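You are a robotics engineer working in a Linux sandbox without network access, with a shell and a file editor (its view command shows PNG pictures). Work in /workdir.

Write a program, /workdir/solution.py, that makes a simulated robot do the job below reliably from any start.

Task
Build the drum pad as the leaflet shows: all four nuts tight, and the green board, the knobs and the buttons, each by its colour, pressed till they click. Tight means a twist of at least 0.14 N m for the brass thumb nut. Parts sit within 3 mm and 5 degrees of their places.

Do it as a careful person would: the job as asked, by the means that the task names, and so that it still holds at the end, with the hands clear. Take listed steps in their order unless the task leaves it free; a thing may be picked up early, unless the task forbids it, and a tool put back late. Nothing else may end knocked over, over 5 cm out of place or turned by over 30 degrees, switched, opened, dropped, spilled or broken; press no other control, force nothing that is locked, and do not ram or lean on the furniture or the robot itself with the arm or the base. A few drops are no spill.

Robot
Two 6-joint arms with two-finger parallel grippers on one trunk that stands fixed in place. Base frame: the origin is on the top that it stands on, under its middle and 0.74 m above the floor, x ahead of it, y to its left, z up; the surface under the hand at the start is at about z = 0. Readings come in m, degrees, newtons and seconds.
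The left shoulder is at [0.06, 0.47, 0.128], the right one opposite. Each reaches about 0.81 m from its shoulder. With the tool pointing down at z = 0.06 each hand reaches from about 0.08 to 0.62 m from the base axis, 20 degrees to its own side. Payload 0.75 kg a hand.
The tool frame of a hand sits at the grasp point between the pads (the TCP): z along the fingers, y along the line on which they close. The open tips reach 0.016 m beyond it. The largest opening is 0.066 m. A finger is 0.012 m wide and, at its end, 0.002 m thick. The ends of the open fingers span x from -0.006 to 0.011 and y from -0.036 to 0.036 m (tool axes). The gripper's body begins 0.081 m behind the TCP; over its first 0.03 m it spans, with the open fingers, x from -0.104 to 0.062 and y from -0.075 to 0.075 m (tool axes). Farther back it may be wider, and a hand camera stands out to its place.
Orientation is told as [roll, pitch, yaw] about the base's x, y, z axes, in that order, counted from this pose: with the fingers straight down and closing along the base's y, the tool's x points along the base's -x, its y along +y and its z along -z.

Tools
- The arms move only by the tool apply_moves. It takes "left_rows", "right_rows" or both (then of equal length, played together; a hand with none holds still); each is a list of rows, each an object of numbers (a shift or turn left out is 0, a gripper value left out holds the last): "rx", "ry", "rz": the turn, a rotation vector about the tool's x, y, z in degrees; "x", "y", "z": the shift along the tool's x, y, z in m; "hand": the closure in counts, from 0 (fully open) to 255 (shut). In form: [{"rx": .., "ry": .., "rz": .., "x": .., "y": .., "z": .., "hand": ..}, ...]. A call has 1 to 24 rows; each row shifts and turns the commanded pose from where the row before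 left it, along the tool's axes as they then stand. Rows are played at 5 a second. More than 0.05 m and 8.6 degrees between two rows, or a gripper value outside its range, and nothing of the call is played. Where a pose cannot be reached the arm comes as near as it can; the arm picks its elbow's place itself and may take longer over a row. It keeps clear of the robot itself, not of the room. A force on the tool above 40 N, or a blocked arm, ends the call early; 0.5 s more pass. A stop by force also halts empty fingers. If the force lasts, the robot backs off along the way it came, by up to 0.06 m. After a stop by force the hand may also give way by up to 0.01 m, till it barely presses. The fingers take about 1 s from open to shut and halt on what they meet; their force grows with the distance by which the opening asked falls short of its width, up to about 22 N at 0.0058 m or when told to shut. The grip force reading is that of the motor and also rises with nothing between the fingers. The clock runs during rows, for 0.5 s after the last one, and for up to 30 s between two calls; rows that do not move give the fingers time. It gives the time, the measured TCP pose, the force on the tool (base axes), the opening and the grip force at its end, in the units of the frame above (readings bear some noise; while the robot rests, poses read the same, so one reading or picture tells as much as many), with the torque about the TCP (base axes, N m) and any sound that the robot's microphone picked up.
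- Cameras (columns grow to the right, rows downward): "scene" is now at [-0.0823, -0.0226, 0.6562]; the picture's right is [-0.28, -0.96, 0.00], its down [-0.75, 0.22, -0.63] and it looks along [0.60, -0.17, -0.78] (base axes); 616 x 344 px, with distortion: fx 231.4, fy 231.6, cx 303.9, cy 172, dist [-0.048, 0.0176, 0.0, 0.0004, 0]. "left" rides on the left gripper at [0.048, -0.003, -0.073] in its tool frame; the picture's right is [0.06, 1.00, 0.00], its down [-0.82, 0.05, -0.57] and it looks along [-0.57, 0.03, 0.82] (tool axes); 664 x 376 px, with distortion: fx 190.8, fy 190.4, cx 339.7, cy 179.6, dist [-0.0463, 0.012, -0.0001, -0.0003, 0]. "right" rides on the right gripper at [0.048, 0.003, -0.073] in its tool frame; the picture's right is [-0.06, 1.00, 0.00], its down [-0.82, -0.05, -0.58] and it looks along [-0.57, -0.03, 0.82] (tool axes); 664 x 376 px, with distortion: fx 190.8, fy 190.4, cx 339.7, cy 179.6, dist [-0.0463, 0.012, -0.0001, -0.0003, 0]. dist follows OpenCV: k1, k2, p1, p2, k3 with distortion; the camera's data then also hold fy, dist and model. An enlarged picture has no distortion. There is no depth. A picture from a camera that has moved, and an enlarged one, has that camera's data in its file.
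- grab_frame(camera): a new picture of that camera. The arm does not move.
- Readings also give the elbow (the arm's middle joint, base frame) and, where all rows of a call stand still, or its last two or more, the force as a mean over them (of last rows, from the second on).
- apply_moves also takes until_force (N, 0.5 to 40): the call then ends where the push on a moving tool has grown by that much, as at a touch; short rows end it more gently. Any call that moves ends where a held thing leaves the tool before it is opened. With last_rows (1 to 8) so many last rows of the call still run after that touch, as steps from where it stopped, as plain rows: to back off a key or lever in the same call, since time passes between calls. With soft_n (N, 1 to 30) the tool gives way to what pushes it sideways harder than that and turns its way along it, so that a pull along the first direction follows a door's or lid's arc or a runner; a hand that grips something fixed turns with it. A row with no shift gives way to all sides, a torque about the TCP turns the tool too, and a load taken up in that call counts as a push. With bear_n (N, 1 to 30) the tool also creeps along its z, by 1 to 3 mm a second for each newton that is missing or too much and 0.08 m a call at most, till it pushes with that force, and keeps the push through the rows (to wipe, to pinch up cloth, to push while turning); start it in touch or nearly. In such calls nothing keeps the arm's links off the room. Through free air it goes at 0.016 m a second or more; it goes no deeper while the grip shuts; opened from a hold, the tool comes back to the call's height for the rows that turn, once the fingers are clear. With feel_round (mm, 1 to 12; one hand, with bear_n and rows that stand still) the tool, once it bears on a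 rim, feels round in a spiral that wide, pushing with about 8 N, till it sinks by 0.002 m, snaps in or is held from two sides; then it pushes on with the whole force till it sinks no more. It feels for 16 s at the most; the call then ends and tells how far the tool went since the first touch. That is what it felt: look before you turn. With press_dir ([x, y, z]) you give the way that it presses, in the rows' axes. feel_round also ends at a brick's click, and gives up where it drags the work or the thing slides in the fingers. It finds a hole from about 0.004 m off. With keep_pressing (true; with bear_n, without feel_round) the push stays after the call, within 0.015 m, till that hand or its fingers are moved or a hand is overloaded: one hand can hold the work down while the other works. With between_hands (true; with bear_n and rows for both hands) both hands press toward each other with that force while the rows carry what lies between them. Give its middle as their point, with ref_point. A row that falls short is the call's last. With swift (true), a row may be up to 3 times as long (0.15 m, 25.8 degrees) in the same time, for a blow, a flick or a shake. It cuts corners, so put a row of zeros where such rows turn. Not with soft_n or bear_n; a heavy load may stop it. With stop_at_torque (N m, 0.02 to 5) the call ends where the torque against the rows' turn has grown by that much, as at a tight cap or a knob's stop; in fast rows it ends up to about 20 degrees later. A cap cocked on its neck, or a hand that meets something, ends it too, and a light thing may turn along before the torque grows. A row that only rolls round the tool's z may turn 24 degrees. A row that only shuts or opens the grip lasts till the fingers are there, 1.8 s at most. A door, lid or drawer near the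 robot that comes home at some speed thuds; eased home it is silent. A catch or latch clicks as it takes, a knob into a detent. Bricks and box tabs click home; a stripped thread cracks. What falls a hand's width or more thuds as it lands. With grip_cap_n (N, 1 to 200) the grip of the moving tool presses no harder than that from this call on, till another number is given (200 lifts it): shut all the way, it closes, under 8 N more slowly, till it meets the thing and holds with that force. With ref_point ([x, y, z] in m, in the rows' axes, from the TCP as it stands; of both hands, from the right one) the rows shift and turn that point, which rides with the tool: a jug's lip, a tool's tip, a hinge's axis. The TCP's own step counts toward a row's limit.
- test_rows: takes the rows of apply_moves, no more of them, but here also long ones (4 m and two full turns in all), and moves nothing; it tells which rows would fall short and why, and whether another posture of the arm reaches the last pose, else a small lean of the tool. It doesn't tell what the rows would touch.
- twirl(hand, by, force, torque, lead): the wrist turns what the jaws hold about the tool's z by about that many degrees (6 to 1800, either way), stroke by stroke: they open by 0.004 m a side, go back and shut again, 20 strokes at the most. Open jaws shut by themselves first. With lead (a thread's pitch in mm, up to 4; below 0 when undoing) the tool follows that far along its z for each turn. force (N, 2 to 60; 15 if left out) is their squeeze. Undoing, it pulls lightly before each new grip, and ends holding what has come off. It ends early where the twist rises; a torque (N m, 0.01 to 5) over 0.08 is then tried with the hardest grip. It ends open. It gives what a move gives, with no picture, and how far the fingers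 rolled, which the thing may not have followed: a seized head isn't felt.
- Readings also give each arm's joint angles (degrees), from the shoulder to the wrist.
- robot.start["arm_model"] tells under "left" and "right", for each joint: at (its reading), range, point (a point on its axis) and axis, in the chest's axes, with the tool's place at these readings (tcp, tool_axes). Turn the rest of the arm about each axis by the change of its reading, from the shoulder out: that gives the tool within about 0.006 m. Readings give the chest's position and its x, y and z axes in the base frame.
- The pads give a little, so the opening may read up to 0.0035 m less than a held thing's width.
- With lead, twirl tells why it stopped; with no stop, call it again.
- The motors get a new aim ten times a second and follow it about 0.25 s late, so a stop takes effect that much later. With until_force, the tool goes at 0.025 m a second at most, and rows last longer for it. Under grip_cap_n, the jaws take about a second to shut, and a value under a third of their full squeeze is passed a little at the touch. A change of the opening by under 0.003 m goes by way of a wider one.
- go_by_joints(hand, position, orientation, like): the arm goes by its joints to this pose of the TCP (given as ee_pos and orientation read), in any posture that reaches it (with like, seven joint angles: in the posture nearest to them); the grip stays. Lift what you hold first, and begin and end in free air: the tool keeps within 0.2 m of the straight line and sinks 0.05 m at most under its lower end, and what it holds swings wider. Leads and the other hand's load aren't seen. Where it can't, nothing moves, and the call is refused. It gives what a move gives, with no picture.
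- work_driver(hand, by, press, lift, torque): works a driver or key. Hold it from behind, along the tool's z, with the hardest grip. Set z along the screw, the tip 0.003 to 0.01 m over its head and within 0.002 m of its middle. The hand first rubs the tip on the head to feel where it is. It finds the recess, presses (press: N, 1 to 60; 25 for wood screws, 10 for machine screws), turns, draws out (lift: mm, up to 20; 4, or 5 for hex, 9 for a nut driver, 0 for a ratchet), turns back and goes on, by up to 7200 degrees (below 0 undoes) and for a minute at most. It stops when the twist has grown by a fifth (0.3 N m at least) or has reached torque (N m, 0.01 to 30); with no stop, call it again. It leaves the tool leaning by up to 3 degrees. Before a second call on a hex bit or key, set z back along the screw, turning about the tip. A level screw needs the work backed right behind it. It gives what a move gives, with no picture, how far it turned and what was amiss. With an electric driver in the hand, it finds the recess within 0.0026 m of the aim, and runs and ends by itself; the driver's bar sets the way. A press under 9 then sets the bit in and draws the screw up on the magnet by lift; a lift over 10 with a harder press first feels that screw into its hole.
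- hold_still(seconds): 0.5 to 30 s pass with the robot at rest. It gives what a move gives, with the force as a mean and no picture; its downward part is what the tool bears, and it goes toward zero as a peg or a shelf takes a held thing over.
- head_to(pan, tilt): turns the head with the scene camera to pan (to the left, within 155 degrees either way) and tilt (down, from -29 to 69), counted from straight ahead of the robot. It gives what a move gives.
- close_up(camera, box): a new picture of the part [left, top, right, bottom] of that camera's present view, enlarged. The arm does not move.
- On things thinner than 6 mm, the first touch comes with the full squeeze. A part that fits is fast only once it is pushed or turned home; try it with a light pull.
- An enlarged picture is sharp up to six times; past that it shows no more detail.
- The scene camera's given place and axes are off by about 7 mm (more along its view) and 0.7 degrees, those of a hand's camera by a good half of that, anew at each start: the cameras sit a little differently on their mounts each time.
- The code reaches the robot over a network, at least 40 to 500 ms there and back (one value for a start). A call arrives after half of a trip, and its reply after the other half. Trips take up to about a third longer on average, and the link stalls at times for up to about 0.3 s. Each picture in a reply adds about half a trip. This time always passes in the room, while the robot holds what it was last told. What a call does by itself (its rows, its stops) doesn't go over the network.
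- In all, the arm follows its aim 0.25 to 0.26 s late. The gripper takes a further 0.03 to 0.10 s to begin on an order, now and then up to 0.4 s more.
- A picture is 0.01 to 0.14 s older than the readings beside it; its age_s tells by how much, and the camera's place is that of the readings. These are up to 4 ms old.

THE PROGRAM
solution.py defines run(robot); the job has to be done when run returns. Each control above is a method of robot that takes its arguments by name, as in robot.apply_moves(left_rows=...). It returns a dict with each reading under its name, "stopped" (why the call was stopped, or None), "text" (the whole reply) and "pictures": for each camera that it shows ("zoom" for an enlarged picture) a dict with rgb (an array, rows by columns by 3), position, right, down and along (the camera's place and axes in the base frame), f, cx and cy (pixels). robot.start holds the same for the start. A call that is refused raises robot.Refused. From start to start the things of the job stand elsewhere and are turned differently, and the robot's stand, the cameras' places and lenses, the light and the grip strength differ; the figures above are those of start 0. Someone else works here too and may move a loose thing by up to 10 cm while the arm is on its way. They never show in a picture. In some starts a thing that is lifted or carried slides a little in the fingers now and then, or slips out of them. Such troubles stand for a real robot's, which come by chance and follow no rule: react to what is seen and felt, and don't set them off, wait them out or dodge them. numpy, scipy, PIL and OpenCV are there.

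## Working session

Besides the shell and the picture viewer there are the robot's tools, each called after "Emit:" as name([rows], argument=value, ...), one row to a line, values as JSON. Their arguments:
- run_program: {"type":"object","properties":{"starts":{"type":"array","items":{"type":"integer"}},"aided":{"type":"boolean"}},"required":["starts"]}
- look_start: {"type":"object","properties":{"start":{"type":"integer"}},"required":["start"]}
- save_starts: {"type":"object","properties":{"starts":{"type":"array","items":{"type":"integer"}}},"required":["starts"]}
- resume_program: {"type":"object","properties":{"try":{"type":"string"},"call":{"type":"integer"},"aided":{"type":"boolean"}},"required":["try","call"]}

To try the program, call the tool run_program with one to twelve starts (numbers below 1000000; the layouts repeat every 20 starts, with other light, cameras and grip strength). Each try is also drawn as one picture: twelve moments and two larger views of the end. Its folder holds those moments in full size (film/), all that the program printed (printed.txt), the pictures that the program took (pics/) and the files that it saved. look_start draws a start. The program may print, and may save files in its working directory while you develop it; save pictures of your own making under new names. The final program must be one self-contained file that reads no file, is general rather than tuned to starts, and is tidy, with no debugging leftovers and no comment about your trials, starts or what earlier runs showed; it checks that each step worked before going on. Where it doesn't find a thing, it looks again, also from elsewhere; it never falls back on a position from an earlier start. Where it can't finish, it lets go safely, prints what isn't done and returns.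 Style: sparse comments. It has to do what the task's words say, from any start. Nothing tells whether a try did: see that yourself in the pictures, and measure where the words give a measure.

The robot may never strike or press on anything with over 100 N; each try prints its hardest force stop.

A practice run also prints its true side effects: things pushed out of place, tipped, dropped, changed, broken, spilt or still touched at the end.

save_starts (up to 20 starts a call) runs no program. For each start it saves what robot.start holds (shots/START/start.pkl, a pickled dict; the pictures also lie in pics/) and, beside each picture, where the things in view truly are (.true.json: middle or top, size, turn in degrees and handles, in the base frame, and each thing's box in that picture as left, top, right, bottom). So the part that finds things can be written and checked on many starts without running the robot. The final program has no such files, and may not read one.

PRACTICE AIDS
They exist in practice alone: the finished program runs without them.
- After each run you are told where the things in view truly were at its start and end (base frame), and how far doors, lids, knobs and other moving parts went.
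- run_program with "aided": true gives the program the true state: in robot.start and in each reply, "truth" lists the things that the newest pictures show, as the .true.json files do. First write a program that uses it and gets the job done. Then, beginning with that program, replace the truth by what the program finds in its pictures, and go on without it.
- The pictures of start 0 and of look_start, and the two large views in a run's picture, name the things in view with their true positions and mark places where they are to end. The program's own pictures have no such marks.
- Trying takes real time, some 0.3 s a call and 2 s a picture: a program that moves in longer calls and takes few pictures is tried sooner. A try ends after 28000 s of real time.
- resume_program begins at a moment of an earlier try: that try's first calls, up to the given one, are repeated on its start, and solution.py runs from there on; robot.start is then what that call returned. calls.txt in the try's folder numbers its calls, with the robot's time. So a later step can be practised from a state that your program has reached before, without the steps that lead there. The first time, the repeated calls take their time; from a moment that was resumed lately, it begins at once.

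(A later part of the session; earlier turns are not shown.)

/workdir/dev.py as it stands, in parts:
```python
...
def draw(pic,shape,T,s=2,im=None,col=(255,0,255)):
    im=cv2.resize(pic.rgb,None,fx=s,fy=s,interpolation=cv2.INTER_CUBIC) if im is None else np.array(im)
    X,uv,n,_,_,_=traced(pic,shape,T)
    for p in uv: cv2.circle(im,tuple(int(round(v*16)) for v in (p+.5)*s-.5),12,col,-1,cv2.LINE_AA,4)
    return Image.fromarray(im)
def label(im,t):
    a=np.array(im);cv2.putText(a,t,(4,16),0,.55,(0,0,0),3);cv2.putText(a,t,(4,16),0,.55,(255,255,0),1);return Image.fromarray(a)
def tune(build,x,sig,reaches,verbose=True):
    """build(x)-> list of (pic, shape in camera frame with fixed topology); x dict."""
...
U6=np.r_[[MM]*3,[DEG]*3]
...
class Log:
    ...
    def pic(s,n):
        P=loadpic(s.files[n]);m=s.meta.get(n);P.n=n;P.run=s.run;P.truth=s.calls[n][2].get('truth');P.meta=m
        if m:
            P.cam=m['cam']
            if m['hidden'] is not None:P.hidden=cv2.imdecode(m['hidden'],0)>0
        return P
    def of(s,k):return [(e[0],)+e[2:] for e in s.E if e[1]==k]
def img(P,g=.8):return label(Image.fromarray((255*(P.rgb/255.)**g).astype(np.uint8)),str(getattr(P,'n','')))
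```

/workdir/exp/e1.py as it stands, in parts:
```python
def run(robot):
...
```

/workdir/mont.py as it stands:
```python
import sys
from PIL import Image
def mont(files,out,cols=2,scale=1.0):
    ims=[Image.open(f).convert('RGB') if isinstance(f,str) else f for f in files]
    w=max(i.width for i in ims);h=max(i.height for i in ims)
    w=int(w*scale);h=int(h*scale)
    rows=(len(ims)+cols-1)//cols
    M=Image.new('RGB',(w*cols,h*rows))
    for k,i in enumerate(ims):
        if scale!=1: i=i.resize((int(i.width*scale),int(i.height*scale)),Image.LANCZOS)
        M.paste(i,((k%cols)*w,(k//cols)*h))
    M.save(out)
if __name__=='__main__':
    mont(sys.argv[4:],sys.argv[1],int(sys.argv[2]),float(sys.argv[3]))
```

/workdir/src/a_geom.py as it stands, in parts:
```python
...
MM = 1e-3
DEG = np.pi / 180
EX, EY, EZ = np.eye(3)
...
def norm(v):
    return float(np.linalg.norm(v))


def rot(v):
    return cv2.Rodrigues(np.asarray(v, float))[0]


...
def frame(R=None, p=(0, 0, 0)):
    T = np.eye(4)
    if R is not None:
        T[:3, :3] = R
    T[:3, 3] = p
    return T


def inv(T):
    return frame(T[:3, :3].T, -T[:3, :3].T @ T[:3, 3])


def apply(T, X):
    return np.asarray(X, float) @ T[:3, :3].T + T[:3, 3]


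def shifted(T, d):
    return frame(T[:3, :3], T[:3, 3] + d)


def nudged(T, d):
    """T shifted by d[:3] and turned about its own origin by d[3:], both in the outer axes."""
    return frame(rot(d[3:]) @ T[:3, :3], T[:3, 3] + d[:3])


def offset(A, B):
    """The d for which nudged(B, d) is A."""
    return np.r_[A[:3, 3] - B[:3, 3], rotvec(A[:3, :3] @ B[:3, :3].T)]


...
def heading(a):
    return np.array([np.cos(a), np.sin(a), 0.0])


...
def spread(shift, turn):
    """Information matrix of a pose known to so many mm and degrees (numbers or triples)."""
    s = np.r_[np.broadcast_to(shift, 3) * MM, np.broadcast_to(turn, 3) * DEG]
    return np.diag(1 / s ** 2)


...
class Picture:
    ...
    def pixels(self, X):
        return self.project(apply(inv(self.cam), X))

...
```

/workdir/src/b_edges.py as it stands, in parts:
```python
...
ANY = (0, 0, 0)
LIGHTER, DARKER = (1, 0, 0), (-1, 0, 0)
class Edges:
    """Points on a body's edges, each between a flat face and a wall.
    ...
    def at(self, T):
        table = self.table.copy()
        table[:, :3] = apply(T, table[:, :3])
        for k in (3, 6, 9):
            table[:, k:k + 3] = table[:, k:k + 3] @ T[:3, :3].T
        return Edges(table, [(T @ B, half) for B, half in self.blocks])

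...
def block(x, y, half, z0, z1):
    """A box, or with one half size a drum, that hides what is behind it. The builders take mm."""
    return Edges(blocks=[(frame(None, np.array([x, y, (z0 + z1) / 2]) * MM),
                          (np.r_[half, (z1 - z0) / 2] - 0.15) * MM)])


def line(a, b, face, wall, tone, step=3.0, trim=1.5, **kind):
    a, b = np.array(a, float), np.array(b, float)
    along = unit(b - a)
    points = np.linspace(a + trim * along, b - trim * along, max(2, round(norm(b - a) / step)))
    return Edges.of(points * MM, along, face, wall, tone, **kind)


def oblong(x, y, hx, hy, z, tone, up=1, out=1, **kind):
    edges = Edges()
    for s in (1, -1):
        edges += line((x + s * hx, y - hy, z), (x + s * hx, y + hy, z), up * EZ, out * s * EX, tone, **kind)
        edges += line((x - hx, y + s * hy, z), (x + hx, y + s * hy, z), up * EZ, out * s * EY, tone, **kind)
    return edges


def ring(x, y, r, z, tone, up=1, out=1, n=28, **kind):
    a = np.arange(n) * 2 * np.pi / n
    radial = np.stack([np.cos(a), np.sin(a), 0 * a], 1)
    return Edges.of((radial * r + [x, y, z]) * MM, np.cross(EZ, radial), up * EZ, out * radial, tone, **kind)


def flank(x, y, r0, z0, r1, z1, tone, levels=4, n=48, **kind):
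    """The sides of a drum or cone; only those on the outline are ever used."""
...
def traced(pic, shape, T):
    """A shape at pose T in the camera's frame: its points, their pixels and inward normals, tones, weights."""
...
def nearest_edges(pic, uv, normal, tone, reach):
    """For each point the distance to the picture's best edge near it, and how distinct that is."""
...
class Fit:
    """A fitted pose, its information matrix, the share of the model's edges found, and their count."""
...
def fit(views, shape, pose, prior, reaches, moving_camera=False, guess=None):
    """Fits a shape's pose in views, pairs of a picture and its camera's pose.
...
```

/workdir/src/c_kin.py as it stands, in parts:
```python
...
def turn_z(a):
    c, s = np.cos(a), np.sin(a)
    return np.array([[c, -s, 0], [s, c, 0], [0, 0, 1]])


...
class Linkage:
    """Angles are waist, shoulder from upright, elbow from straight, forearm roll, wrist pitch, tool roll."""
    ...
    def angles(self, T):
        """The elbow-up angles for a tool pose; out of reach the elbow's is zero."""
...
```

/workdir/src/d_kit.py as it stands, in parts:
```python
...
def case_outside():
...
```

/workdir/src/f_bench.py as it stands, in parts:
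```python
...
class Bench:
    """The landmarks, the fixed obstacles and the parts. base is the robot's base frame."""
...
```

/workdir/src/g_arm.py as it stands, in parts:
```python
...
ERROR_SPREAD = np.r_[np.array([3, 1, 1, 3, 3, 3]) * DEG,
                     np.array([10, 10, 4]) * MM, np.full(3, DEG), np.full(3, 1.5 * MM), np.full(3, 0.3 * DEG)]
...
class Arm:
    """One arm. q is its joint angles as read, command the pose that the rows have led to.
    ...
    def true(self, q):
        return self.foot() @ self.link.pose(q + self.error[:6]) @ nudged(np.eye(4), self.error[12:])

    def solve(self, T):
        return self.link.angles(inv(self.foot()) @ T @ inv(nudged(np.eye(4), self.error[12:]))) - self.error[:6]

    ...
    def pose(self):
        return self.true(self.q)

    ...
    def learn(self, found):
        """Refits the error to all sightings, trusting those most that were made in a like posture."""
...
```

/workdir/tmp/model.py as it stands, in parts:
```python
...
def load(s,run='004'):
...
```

```bash
cd /workdir; cat > tmp/q.py <<'E'
import sys;sys.path.insert(0,'/workdir')
from dev import *
import dev
class Rb:pass
for r in sorted(glob.glob('runs/009_*')):
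    L=Log(os.path.basename(r));rb=Rb();rb.start=L.start
    b=Bench([Linkage(L.start,s).shoulder for s in('left','right')]);a=Arm(rb,'right',b)
    dev.ERROR_SPREAD[12:15]=20*MM;dev.ERROR_SPREAD[15:]=.5*DEG
    for n,m in sorted(L.meta.items()):
        if m['found'] and m['found'][2]>.45 and m['found'][3]>100:
            b.base=m['base'];a.q=m['q'];a.learn(Fit(*m['found']));mount=m['mount']
    print(r,len(a.sightings),a.error[12:]/U6,np.sqrt(np.diag(a.doubt))[12:15]/MM,offset(nudged(np.eye(4),a.error[12:])@mount,a.told_mount)/U6)
    R=np.array([offset(s.pose,a.true(q))/U6 for q,s in a.sightings]);print('   res',R.std(0))
    mv={n:m for n,m in L.of('move')};D=[]
    for n in mv:
        if n+1 in L.meta and n+2 in L.meta and L.meta[n+1]['side']:
            P=[a.link.pose(q) for q in(mv[n]['q'],L.meta[n+1]['q'],L.meta[n+2]['q'])];D.append(np.r_[(P[1]-P[0])[:3,3],(P[2]-P[1])[:3,3]]/MM)
    print('   settle rms',np.sqrt((np.array(D)**2).mean(0)),'age',[json.load(open(L.files[n]+'.json')).get('age_s') for n in list(L.files)[12:18]])
L=Log('009_start18');k=Linkage(L.start,'right')
for n,m in L.of('move'):
    if 39<=n<=45 or 53<=n<=59:print(n,L.calls[n][2]['t'],len(L.calls[n][1]['right_rows']),k.angles(m['command'])/DEG,(k.angles(m['command'])-m['q'])/DEG,m['q']/DEG)
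E
python3 tmp/q.py
```

```text
runs/009_start12 20 [ 3.04  0.74  0.6   0.07 -0.1   0.  ] [0.34 0.36 0.65] [ 0.85  0.23  2.01  0.25 -0.23  0.05]
   res [0.33 0.33 0.21 0.05 0.08 0.07]
   settle rms [0.65 0.16 0.26 0.07 0.09 0.08] age [0.118, 0.089, 0.105, 0.1, 0.089, 0.095]
runs/009_start16 16 [ 3.26 -0.79  0.44 -0.09 -0.07  0.  ] [0.36 0.37 0.74] [ 1.19  1.53 -3.59 -0.2  -0.2   0.27]
   res [0.32 0.17 0.23 0.05 0.06 0.05]
   settle rms [0.63 0.48 0.19 0.07 0.07 0.06] age [0.088, 0.093, 0.073, 0.073, 0.067, 0.094]
runs/009_start18 18 [ 3.14  1.16 -0.14  0.03 -0.37 -0.07] [0.35 0.37 0.71] [-1.15 -2.26  1.44  0.1  -0.5   0.1 ]
   res [0.51 0.34 0.36 0.16 0.09 0.1 ]
   settle rms [1.01 0.34 0.25 0.06 0.07 0.15] age [0.124, 0.105, 0.125, 0.122, 0.118, 0.115]
runs/009_start5 19 [ 3.92 -0.27 -0.01  0.15  0.65  0.03] [0.34 0.36 0.66] [-1.25 -0.02  2.4   0.1   0.72  0.24]
   res [0.4  0.34 0.24 0.05 0.09 0.07]
   settle rms [0.96 0.35 0.25 0.08 0.07 0.06] age [0.029, 0.02, 0.021, 0.029, 0.041, 0.032]
runs/009_start6 17 [ 4.19  0.34 -0.06  0.12  0.03  0.07] [0.35 0.37 0.72] [ 3.65  3.51 -3.2   0.33 -0.05  0.04]
   res [0.46 0.26 0.58 0.08 0.11 0.07]
   settle rms [0.44 0.56 0.28 0.08 0.06 0.06] age [0.034, 0.031, 0.022, 0.02, 0.031, 0.035]
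runs/009_start9 12 [ 4.6   0.72 -0.56 -0.23  0.48 -0.  ] [0.38 0.39 1.13] [ 2.24  0.16 -0.33 -0.34  0.63  0.16]
   res [0.38 0.53 0.33 0.05 0.1  0.06]
   settle rms [0.3  1.3  0.41 0.04 0.04 0.04] age [0.042, 0.034, 0.033, 0.048, 0.037, 0.035]
39 40.9 7 [41.51 19.93 95.86 -2.06 59.55  2.21] [ 0.53 -0.1  -1.04 -0.26  0.04  0.41] [40.99 20.03 96.9  -1.81 59.5   1.8 ]
42 43.1 6 [41.79 20.68 97.96 -2.16 56.71  2.63] [ 0.42 -0.34  0.36  0.07 -0.52  0.45] [41.38 21.02 97.6  -2.23 57.23  2.18]
43 44.3 3 [41.84 20.41 98.63 -2.17 56.31  2.69] [ 0.29 -0.67  0.26  0.07 -0.39  0.41] [41.55 21.08 98.37 -2.24 56.7   2.28]
44 45.3 2 [41.22 20.88 97.67 -2.1  56.78  2.02] [-0.28 -0.34 -0.71  0.13 -0.17 -0.29] [41.5  21.23 98.39 -2.23 56.94  2.31]
45 46.4 2 [41.14 20.95 97.21 -2.08 57.18  1.92] [-0.38 -0.27 -0.97  0.13 -0.09 -0.3 ] [41.53 21.22 98.17 -2.21 57.26  2.22]
53 54.7 11 [50.85 49.28 51.9  -2.07 48.37  2.53] [ 0.2  -0.69 -0.87  0.17 -0.45 -0.39] [50.65 49.96 52.77 -2.24 48.82  2.92]
56 56.7 5 [50.82 49.15 54.55 -2.14 45.85  2.62] [ 0.15 -0.97  0.27  0.02 -0.7  -0.07] [50.67 50.12 54.28 -2.16 46.55  2.68]
57 57.9 3 [50.81 49.1  55.13 -2.15 45.31  2.64] [ 0.06 -1.01  0.51  0.14 -0.81 -0.31] [50.75 50.12 54.62 -2.29 46.12  2.94]
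58 58.9 2 [50.24 48.97 55.38 -1.75 45.18  1.86] [-0.52 -1.17  0.41  0.35 -0.86 -0.87] [50.76 50.13 54.98 -2.09 46.03  2.74]
59 59.9 2 [50.07 49.6  54.29 -1.61 45.63  1.61] [-0.55 -0.61 -0.6   0.3  -0.6  -0.78] [50.62 50.21 54.89 -1.92 46.24  2.39]
```

```bash
cd /workdir; cat > tmp/parts.py <<'E'
import sys;sys.path.insert(0,'/workdir')
from dev import *
def partpics(pat='009_*'):
    out=[]
    for r in sorted(glob.glob('/workdir/runs/'+pat)):
        L=Log(os.path.basename(r))
        for n,t,p in L.of('part'):
            P=L.pic(n);c=L.of('truth')[0][2]
            now=[u for u in P.truth or [] if u['name']==t['name']]
            if not now:continue
            t=min(now,key=lambda u:norm(np.array(u['centre'])-c-p))
            if norm(np.array(t['centre'])-c-p)>.01:continue
            P.t=t;P.p=np.array(t['centre'])-c;out.append(P)
    return out
if __name__=='__main__':
    A=partpics('00[89]_*')
    S=[P for P in A if P.t['tilt']>8];S=[P for k,P in enumerate(S) if k+1==len(S) or norm(S[k+1].p-P.p)>.005]+[P for P in A if 'board' in P.t['name']][2:5]+[P for P in A if 'speaker' in P.t['name']][2:5]
    mont([label(img(P),'     %s %s %s'%(P.run[4:],P.t['tilt'],P.t['foot_top_z'])) for P in S],'/workdir/tmp/a.png',4,.72)
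E
python3 tmp/parts.py
```

```text
(no output)
```

View /workdir/tmp/a.png

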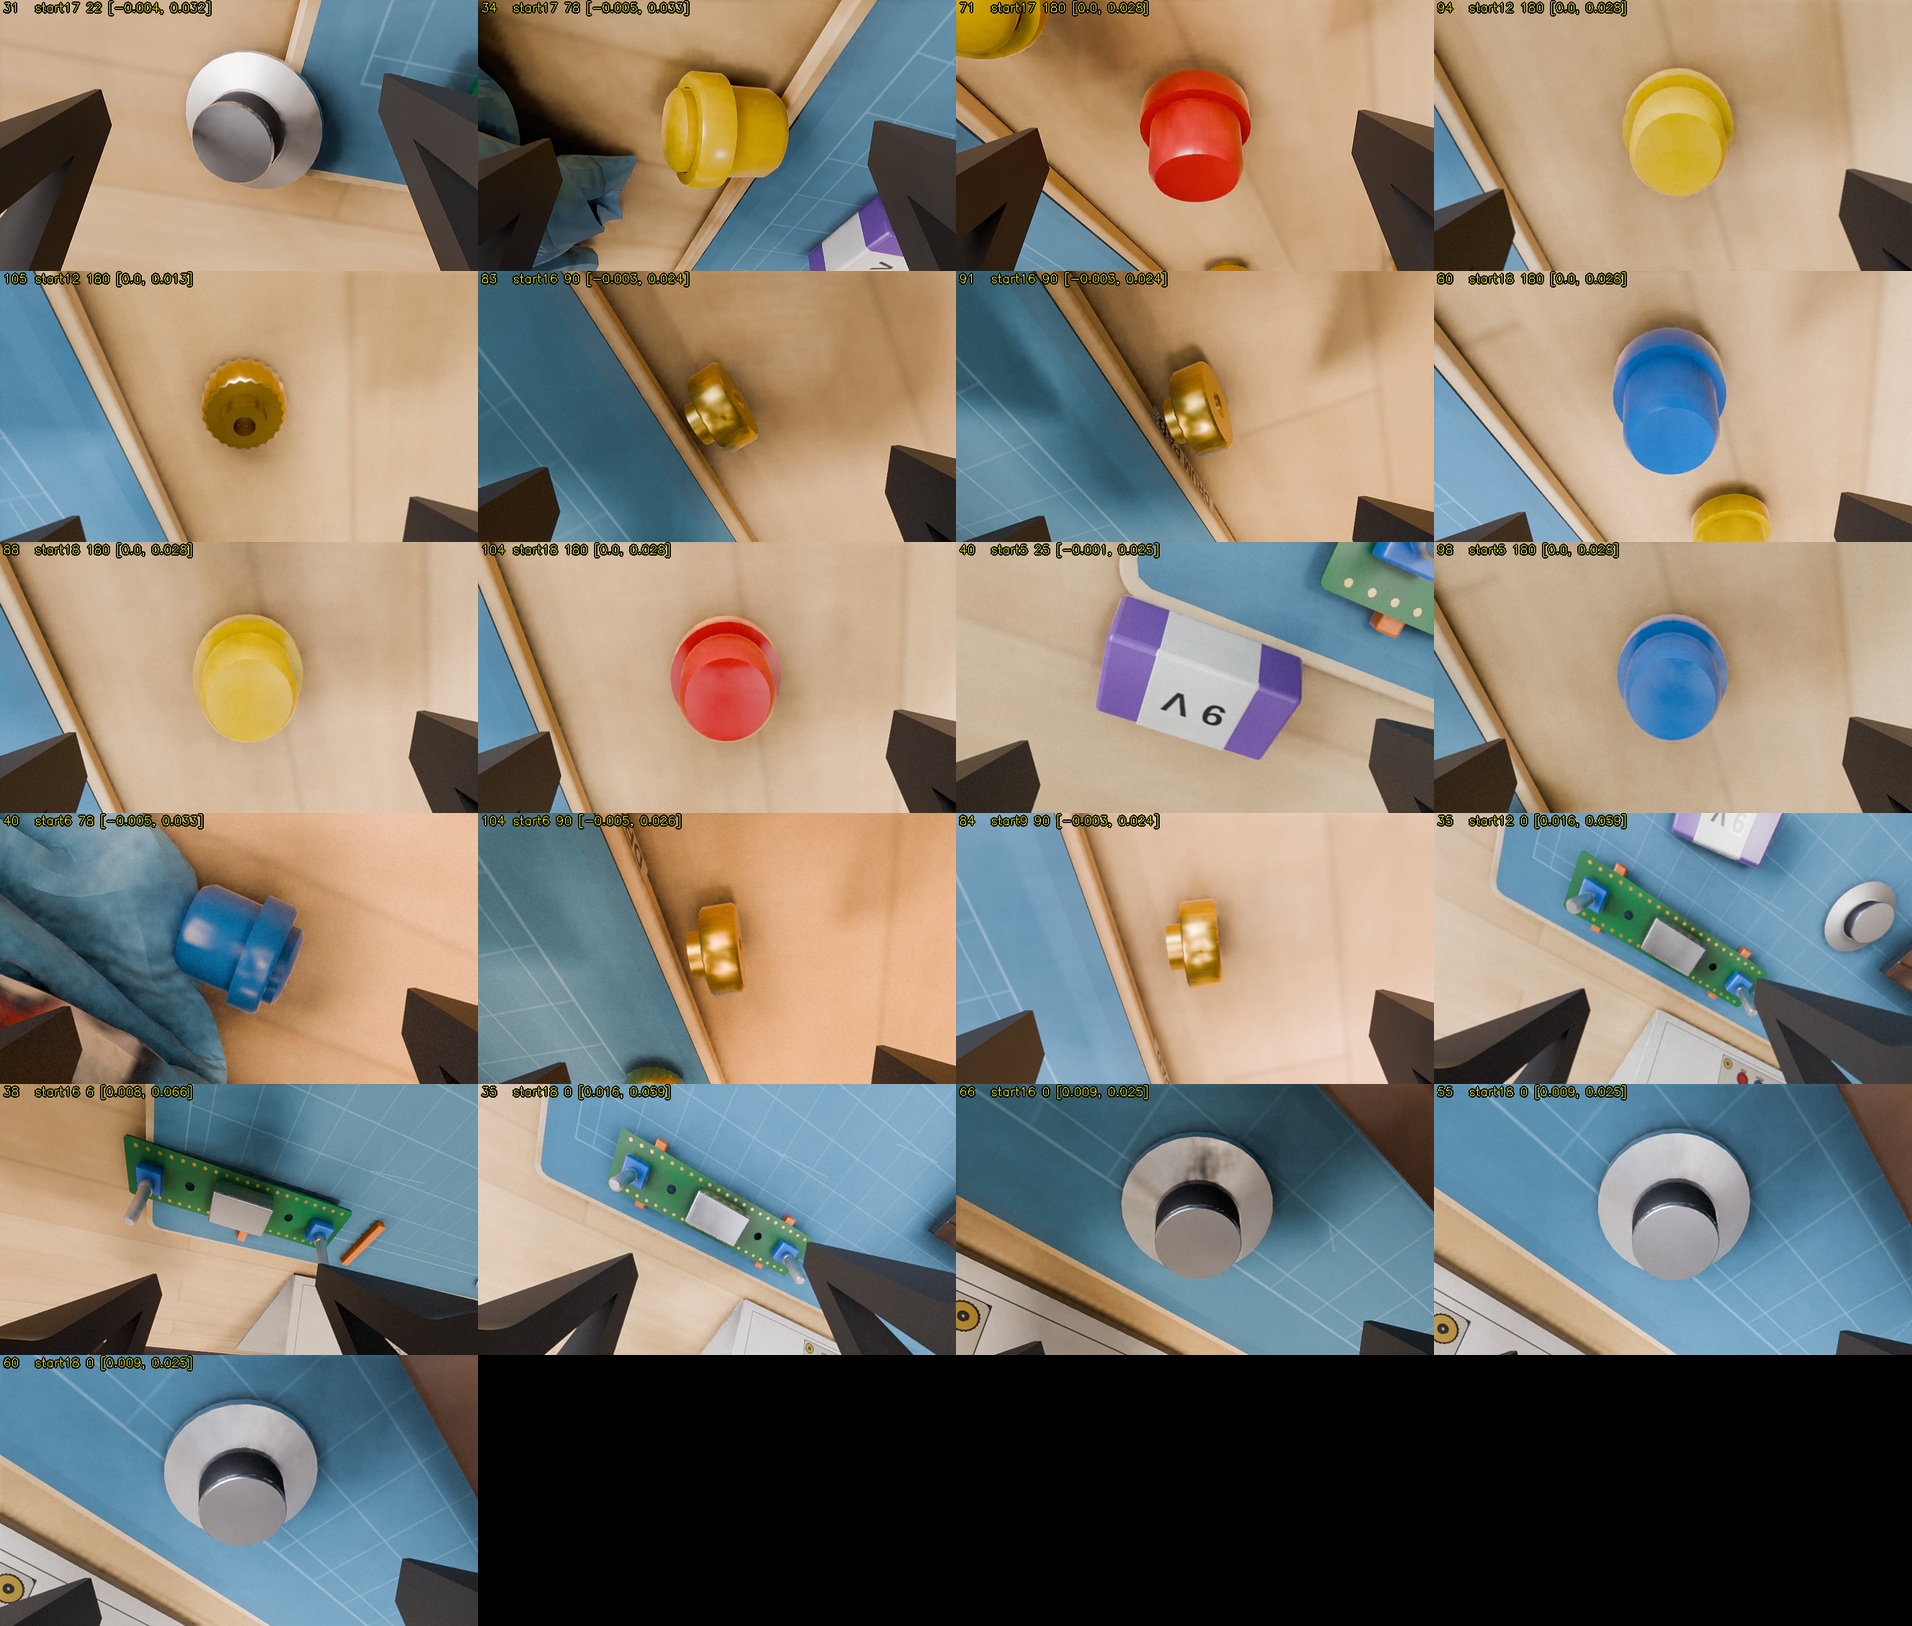

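```bash
cd /workdir; cat > tmp/shapes.py <<'E'
from parts import *
def box_edges(x,y,hx,hy,z0,z1,tone,top=None,step=3.01):
    e=oblong(x,y,hx,hy,z1,tone,crease=True,step=step)+oblong(x,y,hx,hy,z0,tone,up=-1,step=step)
    for s in(1,-1):
        for t in(1,-1):e+=line((x+s*hx,y+t*hy,z0),(x+s*hx,y+t*hy,z1),s*EX,t*EY,tone,step=step)
    return e+block(x,y,(hx,hy),z0,z1)
A=ANY
def button(D):
    d=type('D',(),D)
    return (ring(0,0,d.r0,0,A,up=-1,crease=True)+ring(0,0,d.r1,d.z1,A,up=-1)+flank(0,0,d.r1,3,d.r1,15,A)+ring(0,0,d.r2,d.z2,A,up=-1,crease=True)+flank(0,0,d.r2,17,d.r2,21,A,2)+ring(0,0,d.r2,d.z3,A)
     +ring(0,0,d.r4,d.z4,DARKER,crease=True)+ring(0,0,d.r5,d.z5,A)+block(0,0,(d.r1,),2.5,d.z2)+block(0,0,(d.r2,),d.z2,d.z3)+block(0,0,(d.r5,),d.z3,d.z5))
def nut(D):
    d=type('D',(),D)
    return (ring(0,0,d.r0,0,A,up=-1,crease=True)+flank(0,0,d.r0,0,d.r0,4,A,2)+ring(0,0,d.r1,d.z1,A,up=-1,crease=True)+flank(0,0,d.r1,5,d.r1,12,A,3)+ring(0,0,d.r1,d.z2,A)+ring(0,0,d.r2,13,A,crease=True)
     +ring(0,0,d.h1,13,A,out=-1,crease=True,n=14)+ring(0,0,d.h0,0,A,up=-1,out=-1,crease=True,n=14)+block(0,0,(d.r0,),0,d.z1)+block(0,0,(d.r1,),d.z1,d.z2))
def knob(D):
    d=type('D',(),D)
    return ring(0,0,d.r0,0,DARKER,up=-1)+flank(0,0,d.r0,0,d.r1,16,DARKER)+ring(0,0,d.r2,d.z2,A,crease=True)+block(0,0,(9,),0,16)
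def speaker(D):
    d=type('D',(),D)
    return ring(0,0,d.r0,0,A,up=-1,n=48)+ring(0,0,d.r1,d.z1,A,n=48,crease=True)+ring(0,0,d.r2,d.z2,DARKER,up=-1)+flank(0,0,d.r2,7,d.r2,15,DARKER)+ring(0,0,d.r3,d.z3,A,crease=True)+block(0,0,(d.r2,),d.z2,15)
def battery(D):
    d=type('D',(),D);e=box_edges(0,0,d.hx,d.hy,0,d.h,A,step=3.3)
    for s in(1,-1):e+=line((s*d.band,-12,d.h),(s*d.band,12,d.h),EZ,s*EX,LIGHTER,crease=True)
    return e
def board(D):
    d=type('D',(),D);G=(-.3,-1,.6)
    e=oblong(0,0,d.hx,d.hy,d.t,G,step=3.3)+oblong(0,0,d.hx,d.hy,0,G,up=-1,step=3.3)+box_edges(0,0,d.cx,d.cy,d.t,d.ch,A,step=3.3)
    for s in(1,-1):
        e+=ring(0,s*d.holey,d.holer,d.t,A,out=-1,n=12)+box_edges(0,s*d.sy,d.ex,d.ey,d.t,d.eh,A,step=3.3)+flank(0,s*d.sy,d.sr,16,d.sr,41,A,8)+ring(0,s*d.sy,d.sr2,d.sh,A,n=12,crease=True)+block(0,s*52,(3,),9,42)
    return e
M=dict(button=(button,dict(r0=10.5,r1=11.7,z1=2,r2=14.5,z2=16,z3=22,r4=11.3,z4=24,r5=10.5,z5=26.3),28),nut=(nut,dict(r0=6,r1=11,z1=4,z2=12,r2=10.2,h1=3.3,h0=3),13),
 knob=(knob,dict(r0=10.5,r1=9.6,r2=8.8,z2=17),17),speaker=(speaker,dict(r0=20,r1=20,z1=2,r2=11,z2=6,r3=10.8,z3=16),16),battery=(battery,dict(hx=24,hy=13,h=16.5,band=13),16.5),
 board=(board,dict(hx=16,hy=66,t=1.6,cx=10,cy=15,ch=13,holey=30,holer=2.4,sy=52,ex=6,ey=6,eh=8,sr=3,sr2=2.5,sh=43),43))
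if __name__=='__main__':
  All=partpics('00[89]_*');ims=[]
  for name in sys.argv[1:]:
    build,D,H=M[name];Ps=[]
    for P in All:
        if name not in P.t['name']:continue
        tl=P.t['tilt']*DEG;yaw=P.t['yaw']*DEG+(np.pi/2 if name=='board' else 0);flat=P.t['tilt']in(0,180)
        P.prior=spread((2,2,1),(.3,.3,2) if flat else 8)
        Rs=[rot(heading(a)*tl)@turn_z(yaw) for a in(np.arange(1 if flat else 16)*22.5*DEG)]
        fs=[(fit([(P,P.cam)],build(D),T,P.prior,[14,10,7,5,4,3]),T) for T in[frame(R,P.p-R[:,2]*H/2*MM) for R in Rs]]
        f,P.T0=max(fs,key=lambda f:f[0].share);P.F=f.pose
        if f.share>.35:Ps.append(P)
    free=list(D);D0=dict(D)
    for reach in[5,4,4,3,3,3,2,2,2,2]:
        sh=build(D);dsh=[]
        for k in free:
            E=dict(D);E[k]+=1e-5;dsh.append((build(E).table[:,:3]-sh.table[:,:3])/1e-5)
        dsh=np.array(dsh);Hs=np.eye(len(free))*1.;b=np.array([D0[k]-D[k] for k in free],float);sh2=Edges(sh.table.copy(),sh.blocks);sh2.table[:,16]=np.arange(len(sh.table));rs=[]
        for P in Ps:
            g=fit([(P,P.cam)],sh,P.T0,P.prior*4,[reach,reach],guess=P.F);P.F=g.pose;P.fit=g
            X,uv,n,sl,tone,idx=traced(P,sh2,inv(P.cam)@P.F);idx=idx.astype(int)
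            r,w=nearest_edges(P,uv,n,tone,reach);G=sl@P.cam[:3,:3].T
            Jc=np.hstack([G,np.cross(apply(P.cam,X)-P.F[:3,3],G)]);Jd=np.einsum('ni,kni->nk',G@P.F[:3,:3],dsh[:,idx])
            w=w/(1+(r/(.4*reach))**2)**2;rs.append((w*r*r).sum()/w.sum())
            Am=Jc.T@(Jc*w[:,None])+P.prior*4;B=Jc.T@(Jd*w[:,None]);Ai=np.linalg.inv(Am)
            Hs+=Jd.T@(Jd*w[:,None])-B.T@Ai@B;b+=Jd.T@(w*r)-B.T@Ai@(Jc.T@(w*r)-4*P.prior@offset(P.F,P.T0))
        for k,v in zip(free,np.linalg.solve(Hs,b)):D[k]+=v
    E=np.array([offset(P.F,P.T0)/U6 for P in Ps])
    print(name,len(Ps),'rms %.2f'%np.sqrt(np.mean(rs)),'share',np.percentile([P.fit.share for P in Ps],[0,20,50]),{k:round(float(v),2) for k,v in D.items()},'\n   err',E.mean(0),E.std(0))
    Ps.sort(key=lambda P:-abs(np.sin(P.t['tilt']*DEG))-P.t['tilt']/999)
    for P in[Ps[0],Ps[len(Ps)//5],Ps[len(Ps)//2],Ps[-1]]:
        im=draw(P,build(D),inv(P.cam)@P.F,1.5);c=P.pixels(P.p)*1.5;ims.append(im.crop((int(c[0]-230),int(c[1]-140),int(c[0]+230),int(c[1]+140))))
  mont(ims,'/workdir/tmp/a.png',4)
E
cd tmp; python3 shapes.py button nut knob speaker battery board
```

```text
button 51 rms 0.30 share [0.53 0.73 0.78] {'r0': 10.19, 'r1': 11.8, 'z1': 2.74, 'r2': 14.56, 'z2': 16.12, 'z3': 22.85, 'r4': 10.77, 'z4': 24.3, 'r5': 10.25, 'z5': 26.81} 
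   err [-0.09 -0.22 -0.03 -0.04 -0.01  0.09] [0.6  0.59 0.27 0.14 0.09 0.38]
nut 37 rms 0.35 share [0.47 0.69 0.75] {'r0': 5.79, 'r1': 10.66, 'z1': 4.45, 'z2': 12.21, 'r2': 10.15, 'h1': 3.38, 'h0': 2.78} 
   err [-0.28  0.05  0.03  0.01  0.03  0.27] [0.28 0.42 0.22 0.06 0.07 2.87]
knob 19 rms 0.29 share [0.82 0.87 0.89] {'r0': 10.46, 'r1': 10.55, 'r2': 9.23, 'z2': 16.56} 
   err [ 0.1  -0.12  0.01  0.01  0.   -0.  ] [0.19 0.23 0.11 0.01 0.01 0.03]
speaker 10 rms 0.28 share [0.88 0.89 0.9 ] {'r0': 19.89, 'r1': 20.13, 'z1': 2.46, 'r2': 11.06, 'z2': 6.49, 'r3': 10.81, 'z3': 15.53} 
   err [0.1  0.29 0.01 0.13 0.79 0.35] [0.61 0.22 0.37 0.37 2.36 0.99]
battery 9 rms 0.37 share [0.56 0.6  0.64] {'hx': 23.71, 'hy': 12.89, 'h': 16.13, 'band': 12.47} 
   err [ 0.22  0.5   0.02  1.56  0.67 -0.31] [0.61 0.86 0.31 2.9  1.24 0.44]
board 9 rms 0.31 share [0.81 0.84 0.86] {'hx': 16.07, 'hy': 66.23, 't': 1.34, 'cx': 9.84, 'cy': 16.85, 'ch': 14.15, 'holey': 31.12, 'holer': 2.64, 'sy': 52.3, 'ex': 6.32, 'ey': 6.45, 'eh': 8.82, 'sr': 3.02, 'sr2': 2.09, 'sh': 42.61} 
   err [ 0.94  0.48  0.12  1.51 -0.81  0.1 ] [0.66 0.83 0.23 2.53 1.53 0.13]
```

View /workdir/tmp/a.png

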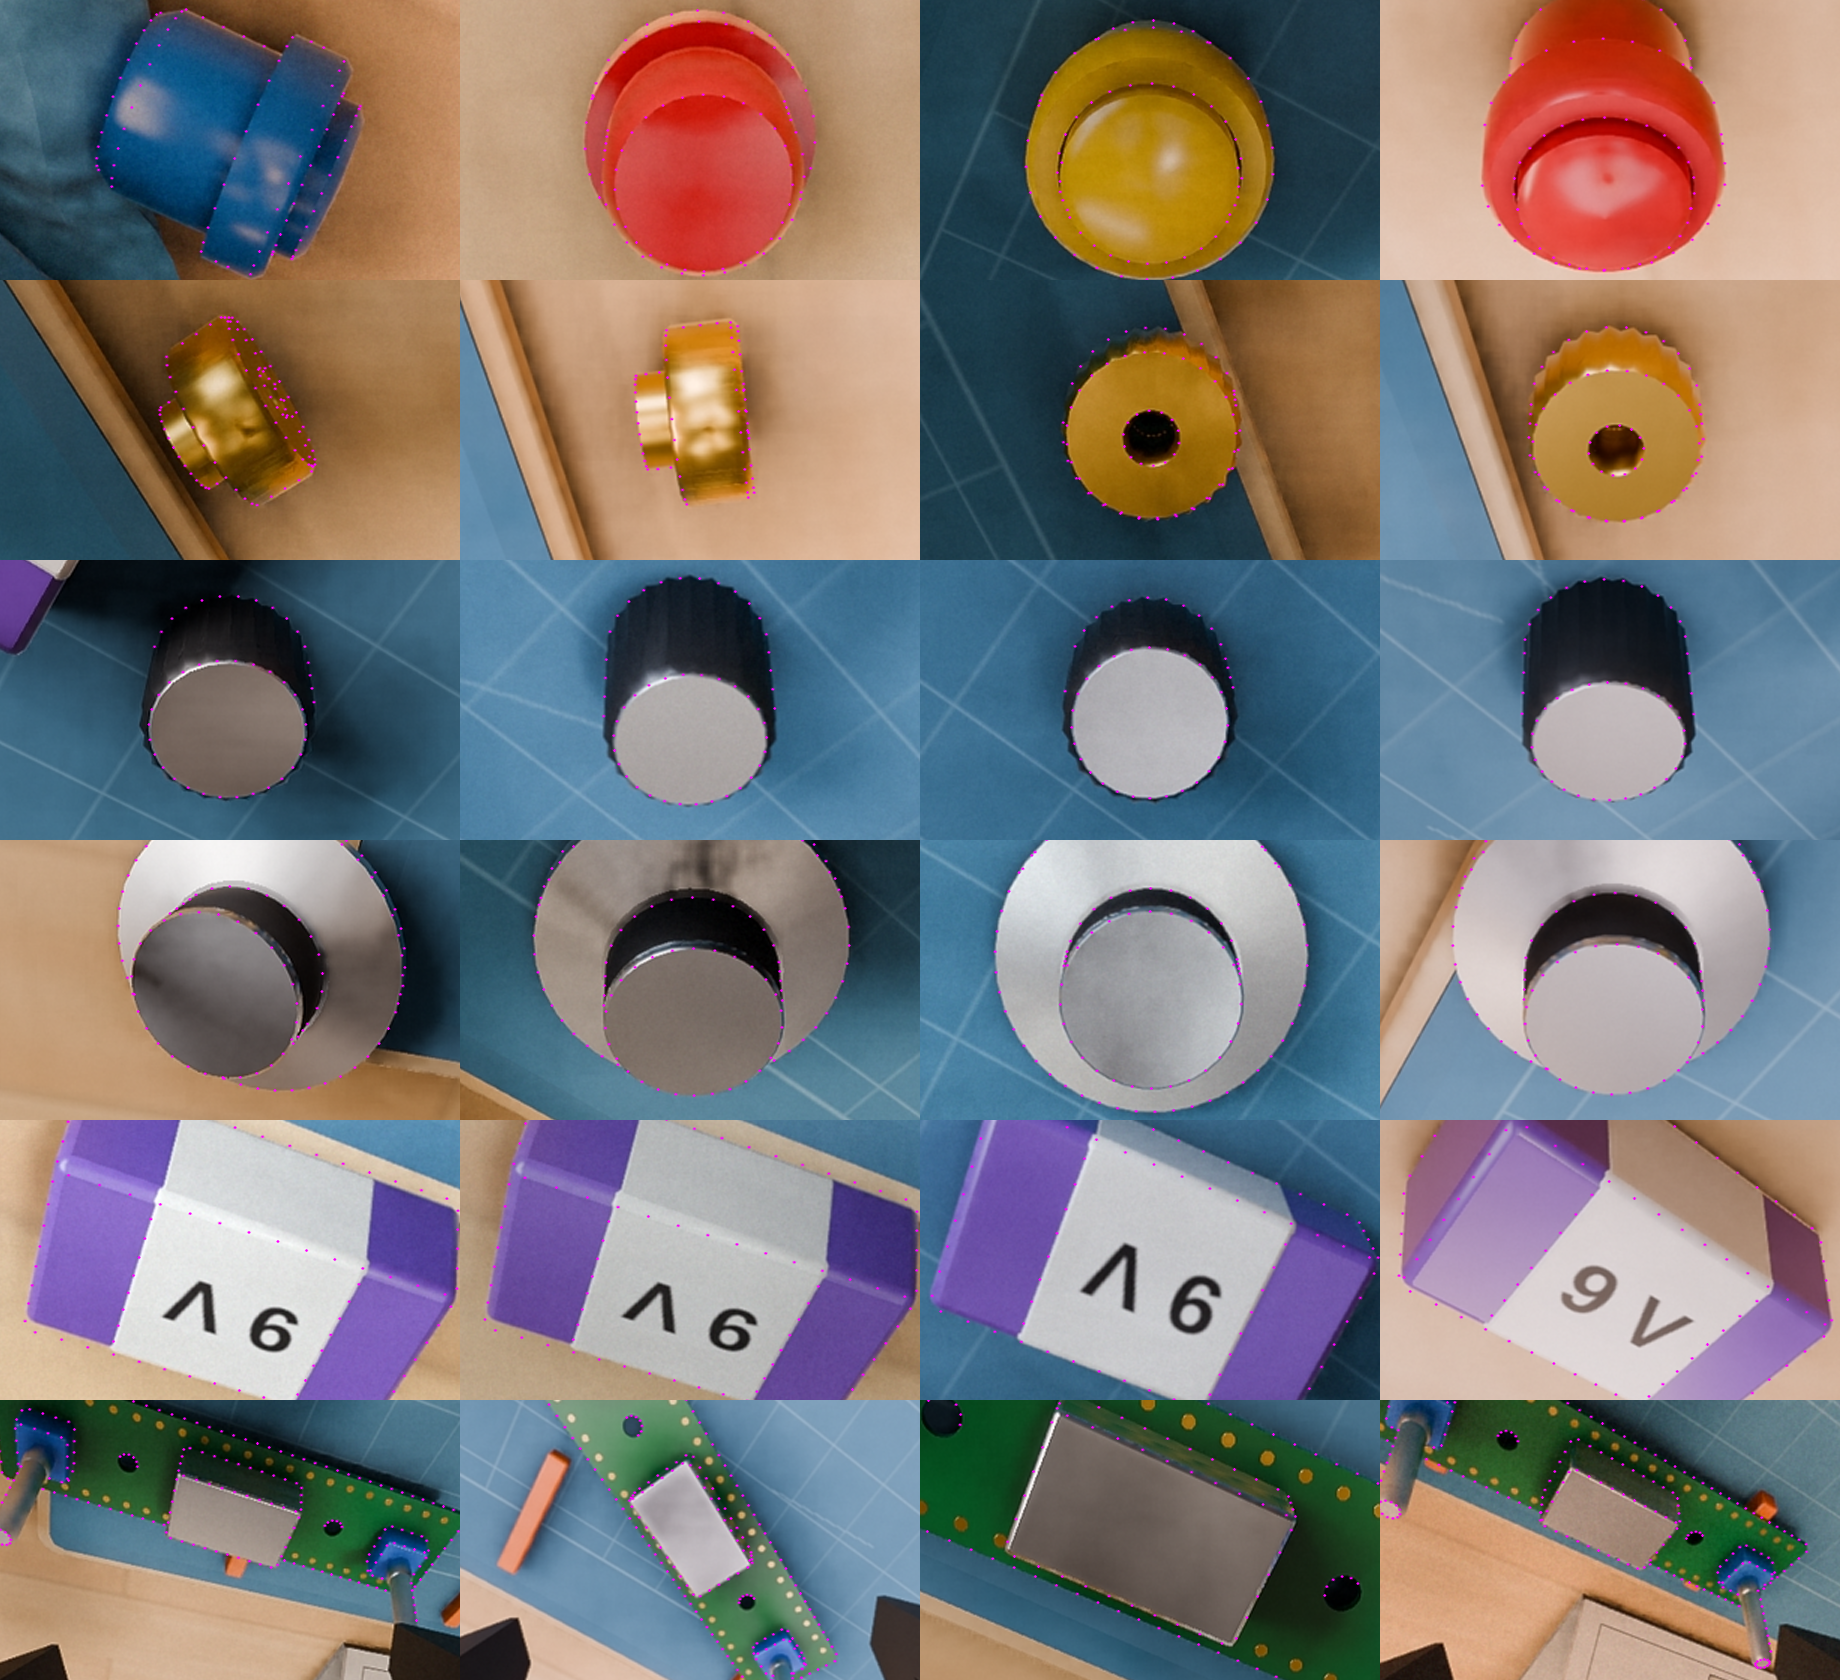

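```bash
cd /workdir; cat > tmp/studs.py <<'E'
from parts import *
V=[];x=dict(r=2.8,z1=66,r2=1.9,z2=68,pr=2,pz0=27,pz1=33,pr2=.8,pz2=36,py=31,px=36,floor=17);sig={k:3 for k in x};sig['px']=.1
for r in('009_start16','009_start12','009_start5','009_start18','009_start6'):
    L=Log(r);ns=[n for n in L.files if L.calls[n][0]=='close_up'][-4:]
    for k,n in enumerate(ns):
        V.append((L.pic(n),k,f'{r}{k}'))
        for i in range(3):x[f'{r}{k}{i}']=0;sig[f'{r}{k}{i}']=.05
def b(x):
    d=type('D',(),x);out=[]
    for P,k,key in V:
        e=Edges()
        if k in(1,2):e=flank(-65,-85,d.r,55,d.r,d.z1,LIGHTER,8)+ring(-65,-85,d.r,d.z1,ANY)+ring(-65,-85,d.r2,d.z2,ANY,crease=True)+ring(-65,-85,d.r,54.3,LIGHTER,up=-1)
        else:
            for s in(1,-1):e+=flank(d.px,s*d.py,d.pr,d.pz0,d.pr,d.pz1,LIGHTER,6)+flank(d.px,s*d.py,d.pr,d.pz1,d.pr2,d.pz2,LIGHTER,4)+ring(d.px,s*d.py,d.pr2,d.pz2,LIGHTER,n=10)+ring(d.px,s*d.py,d.pr,d.pz0,(.5,0,-1),up=-1,n=10)
            e+=oblong(-29.85,-37.9,16.2,27.1,d.floor,LIGHTER,up=-1)+Edges(blocks=case_outside().blocks)
        out.append((P,e.at(inv(shifted(P.cam,[x[key+str(i)]*MM for i in range(3)])))))
    return out
tune(b,x,sig,[14,14,10,10,7,5,3,3,2,2]);print({k:round(float(v),2) for k,v in x.items() if '_' not in k})
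mont([draw(p,s,np.eye(4),.95) for p,s in b(x)[:4]],'/workdir/tmp/a.png',2)
E
cd tmp; python3 studs.py
```

```text
rms 0.4 in 0.3
{'r': 2.03, 'z1': 65.82, 'r2': 1.3, 'z2': 67.49, 'pr': 2.18, 'pz0': 27.42, 'pz1': 33.98, 'pr2': 1.35, 'pz2': 35.37, 'py': 30.95, 'px': 35.8, 'floor': 26.61}
```

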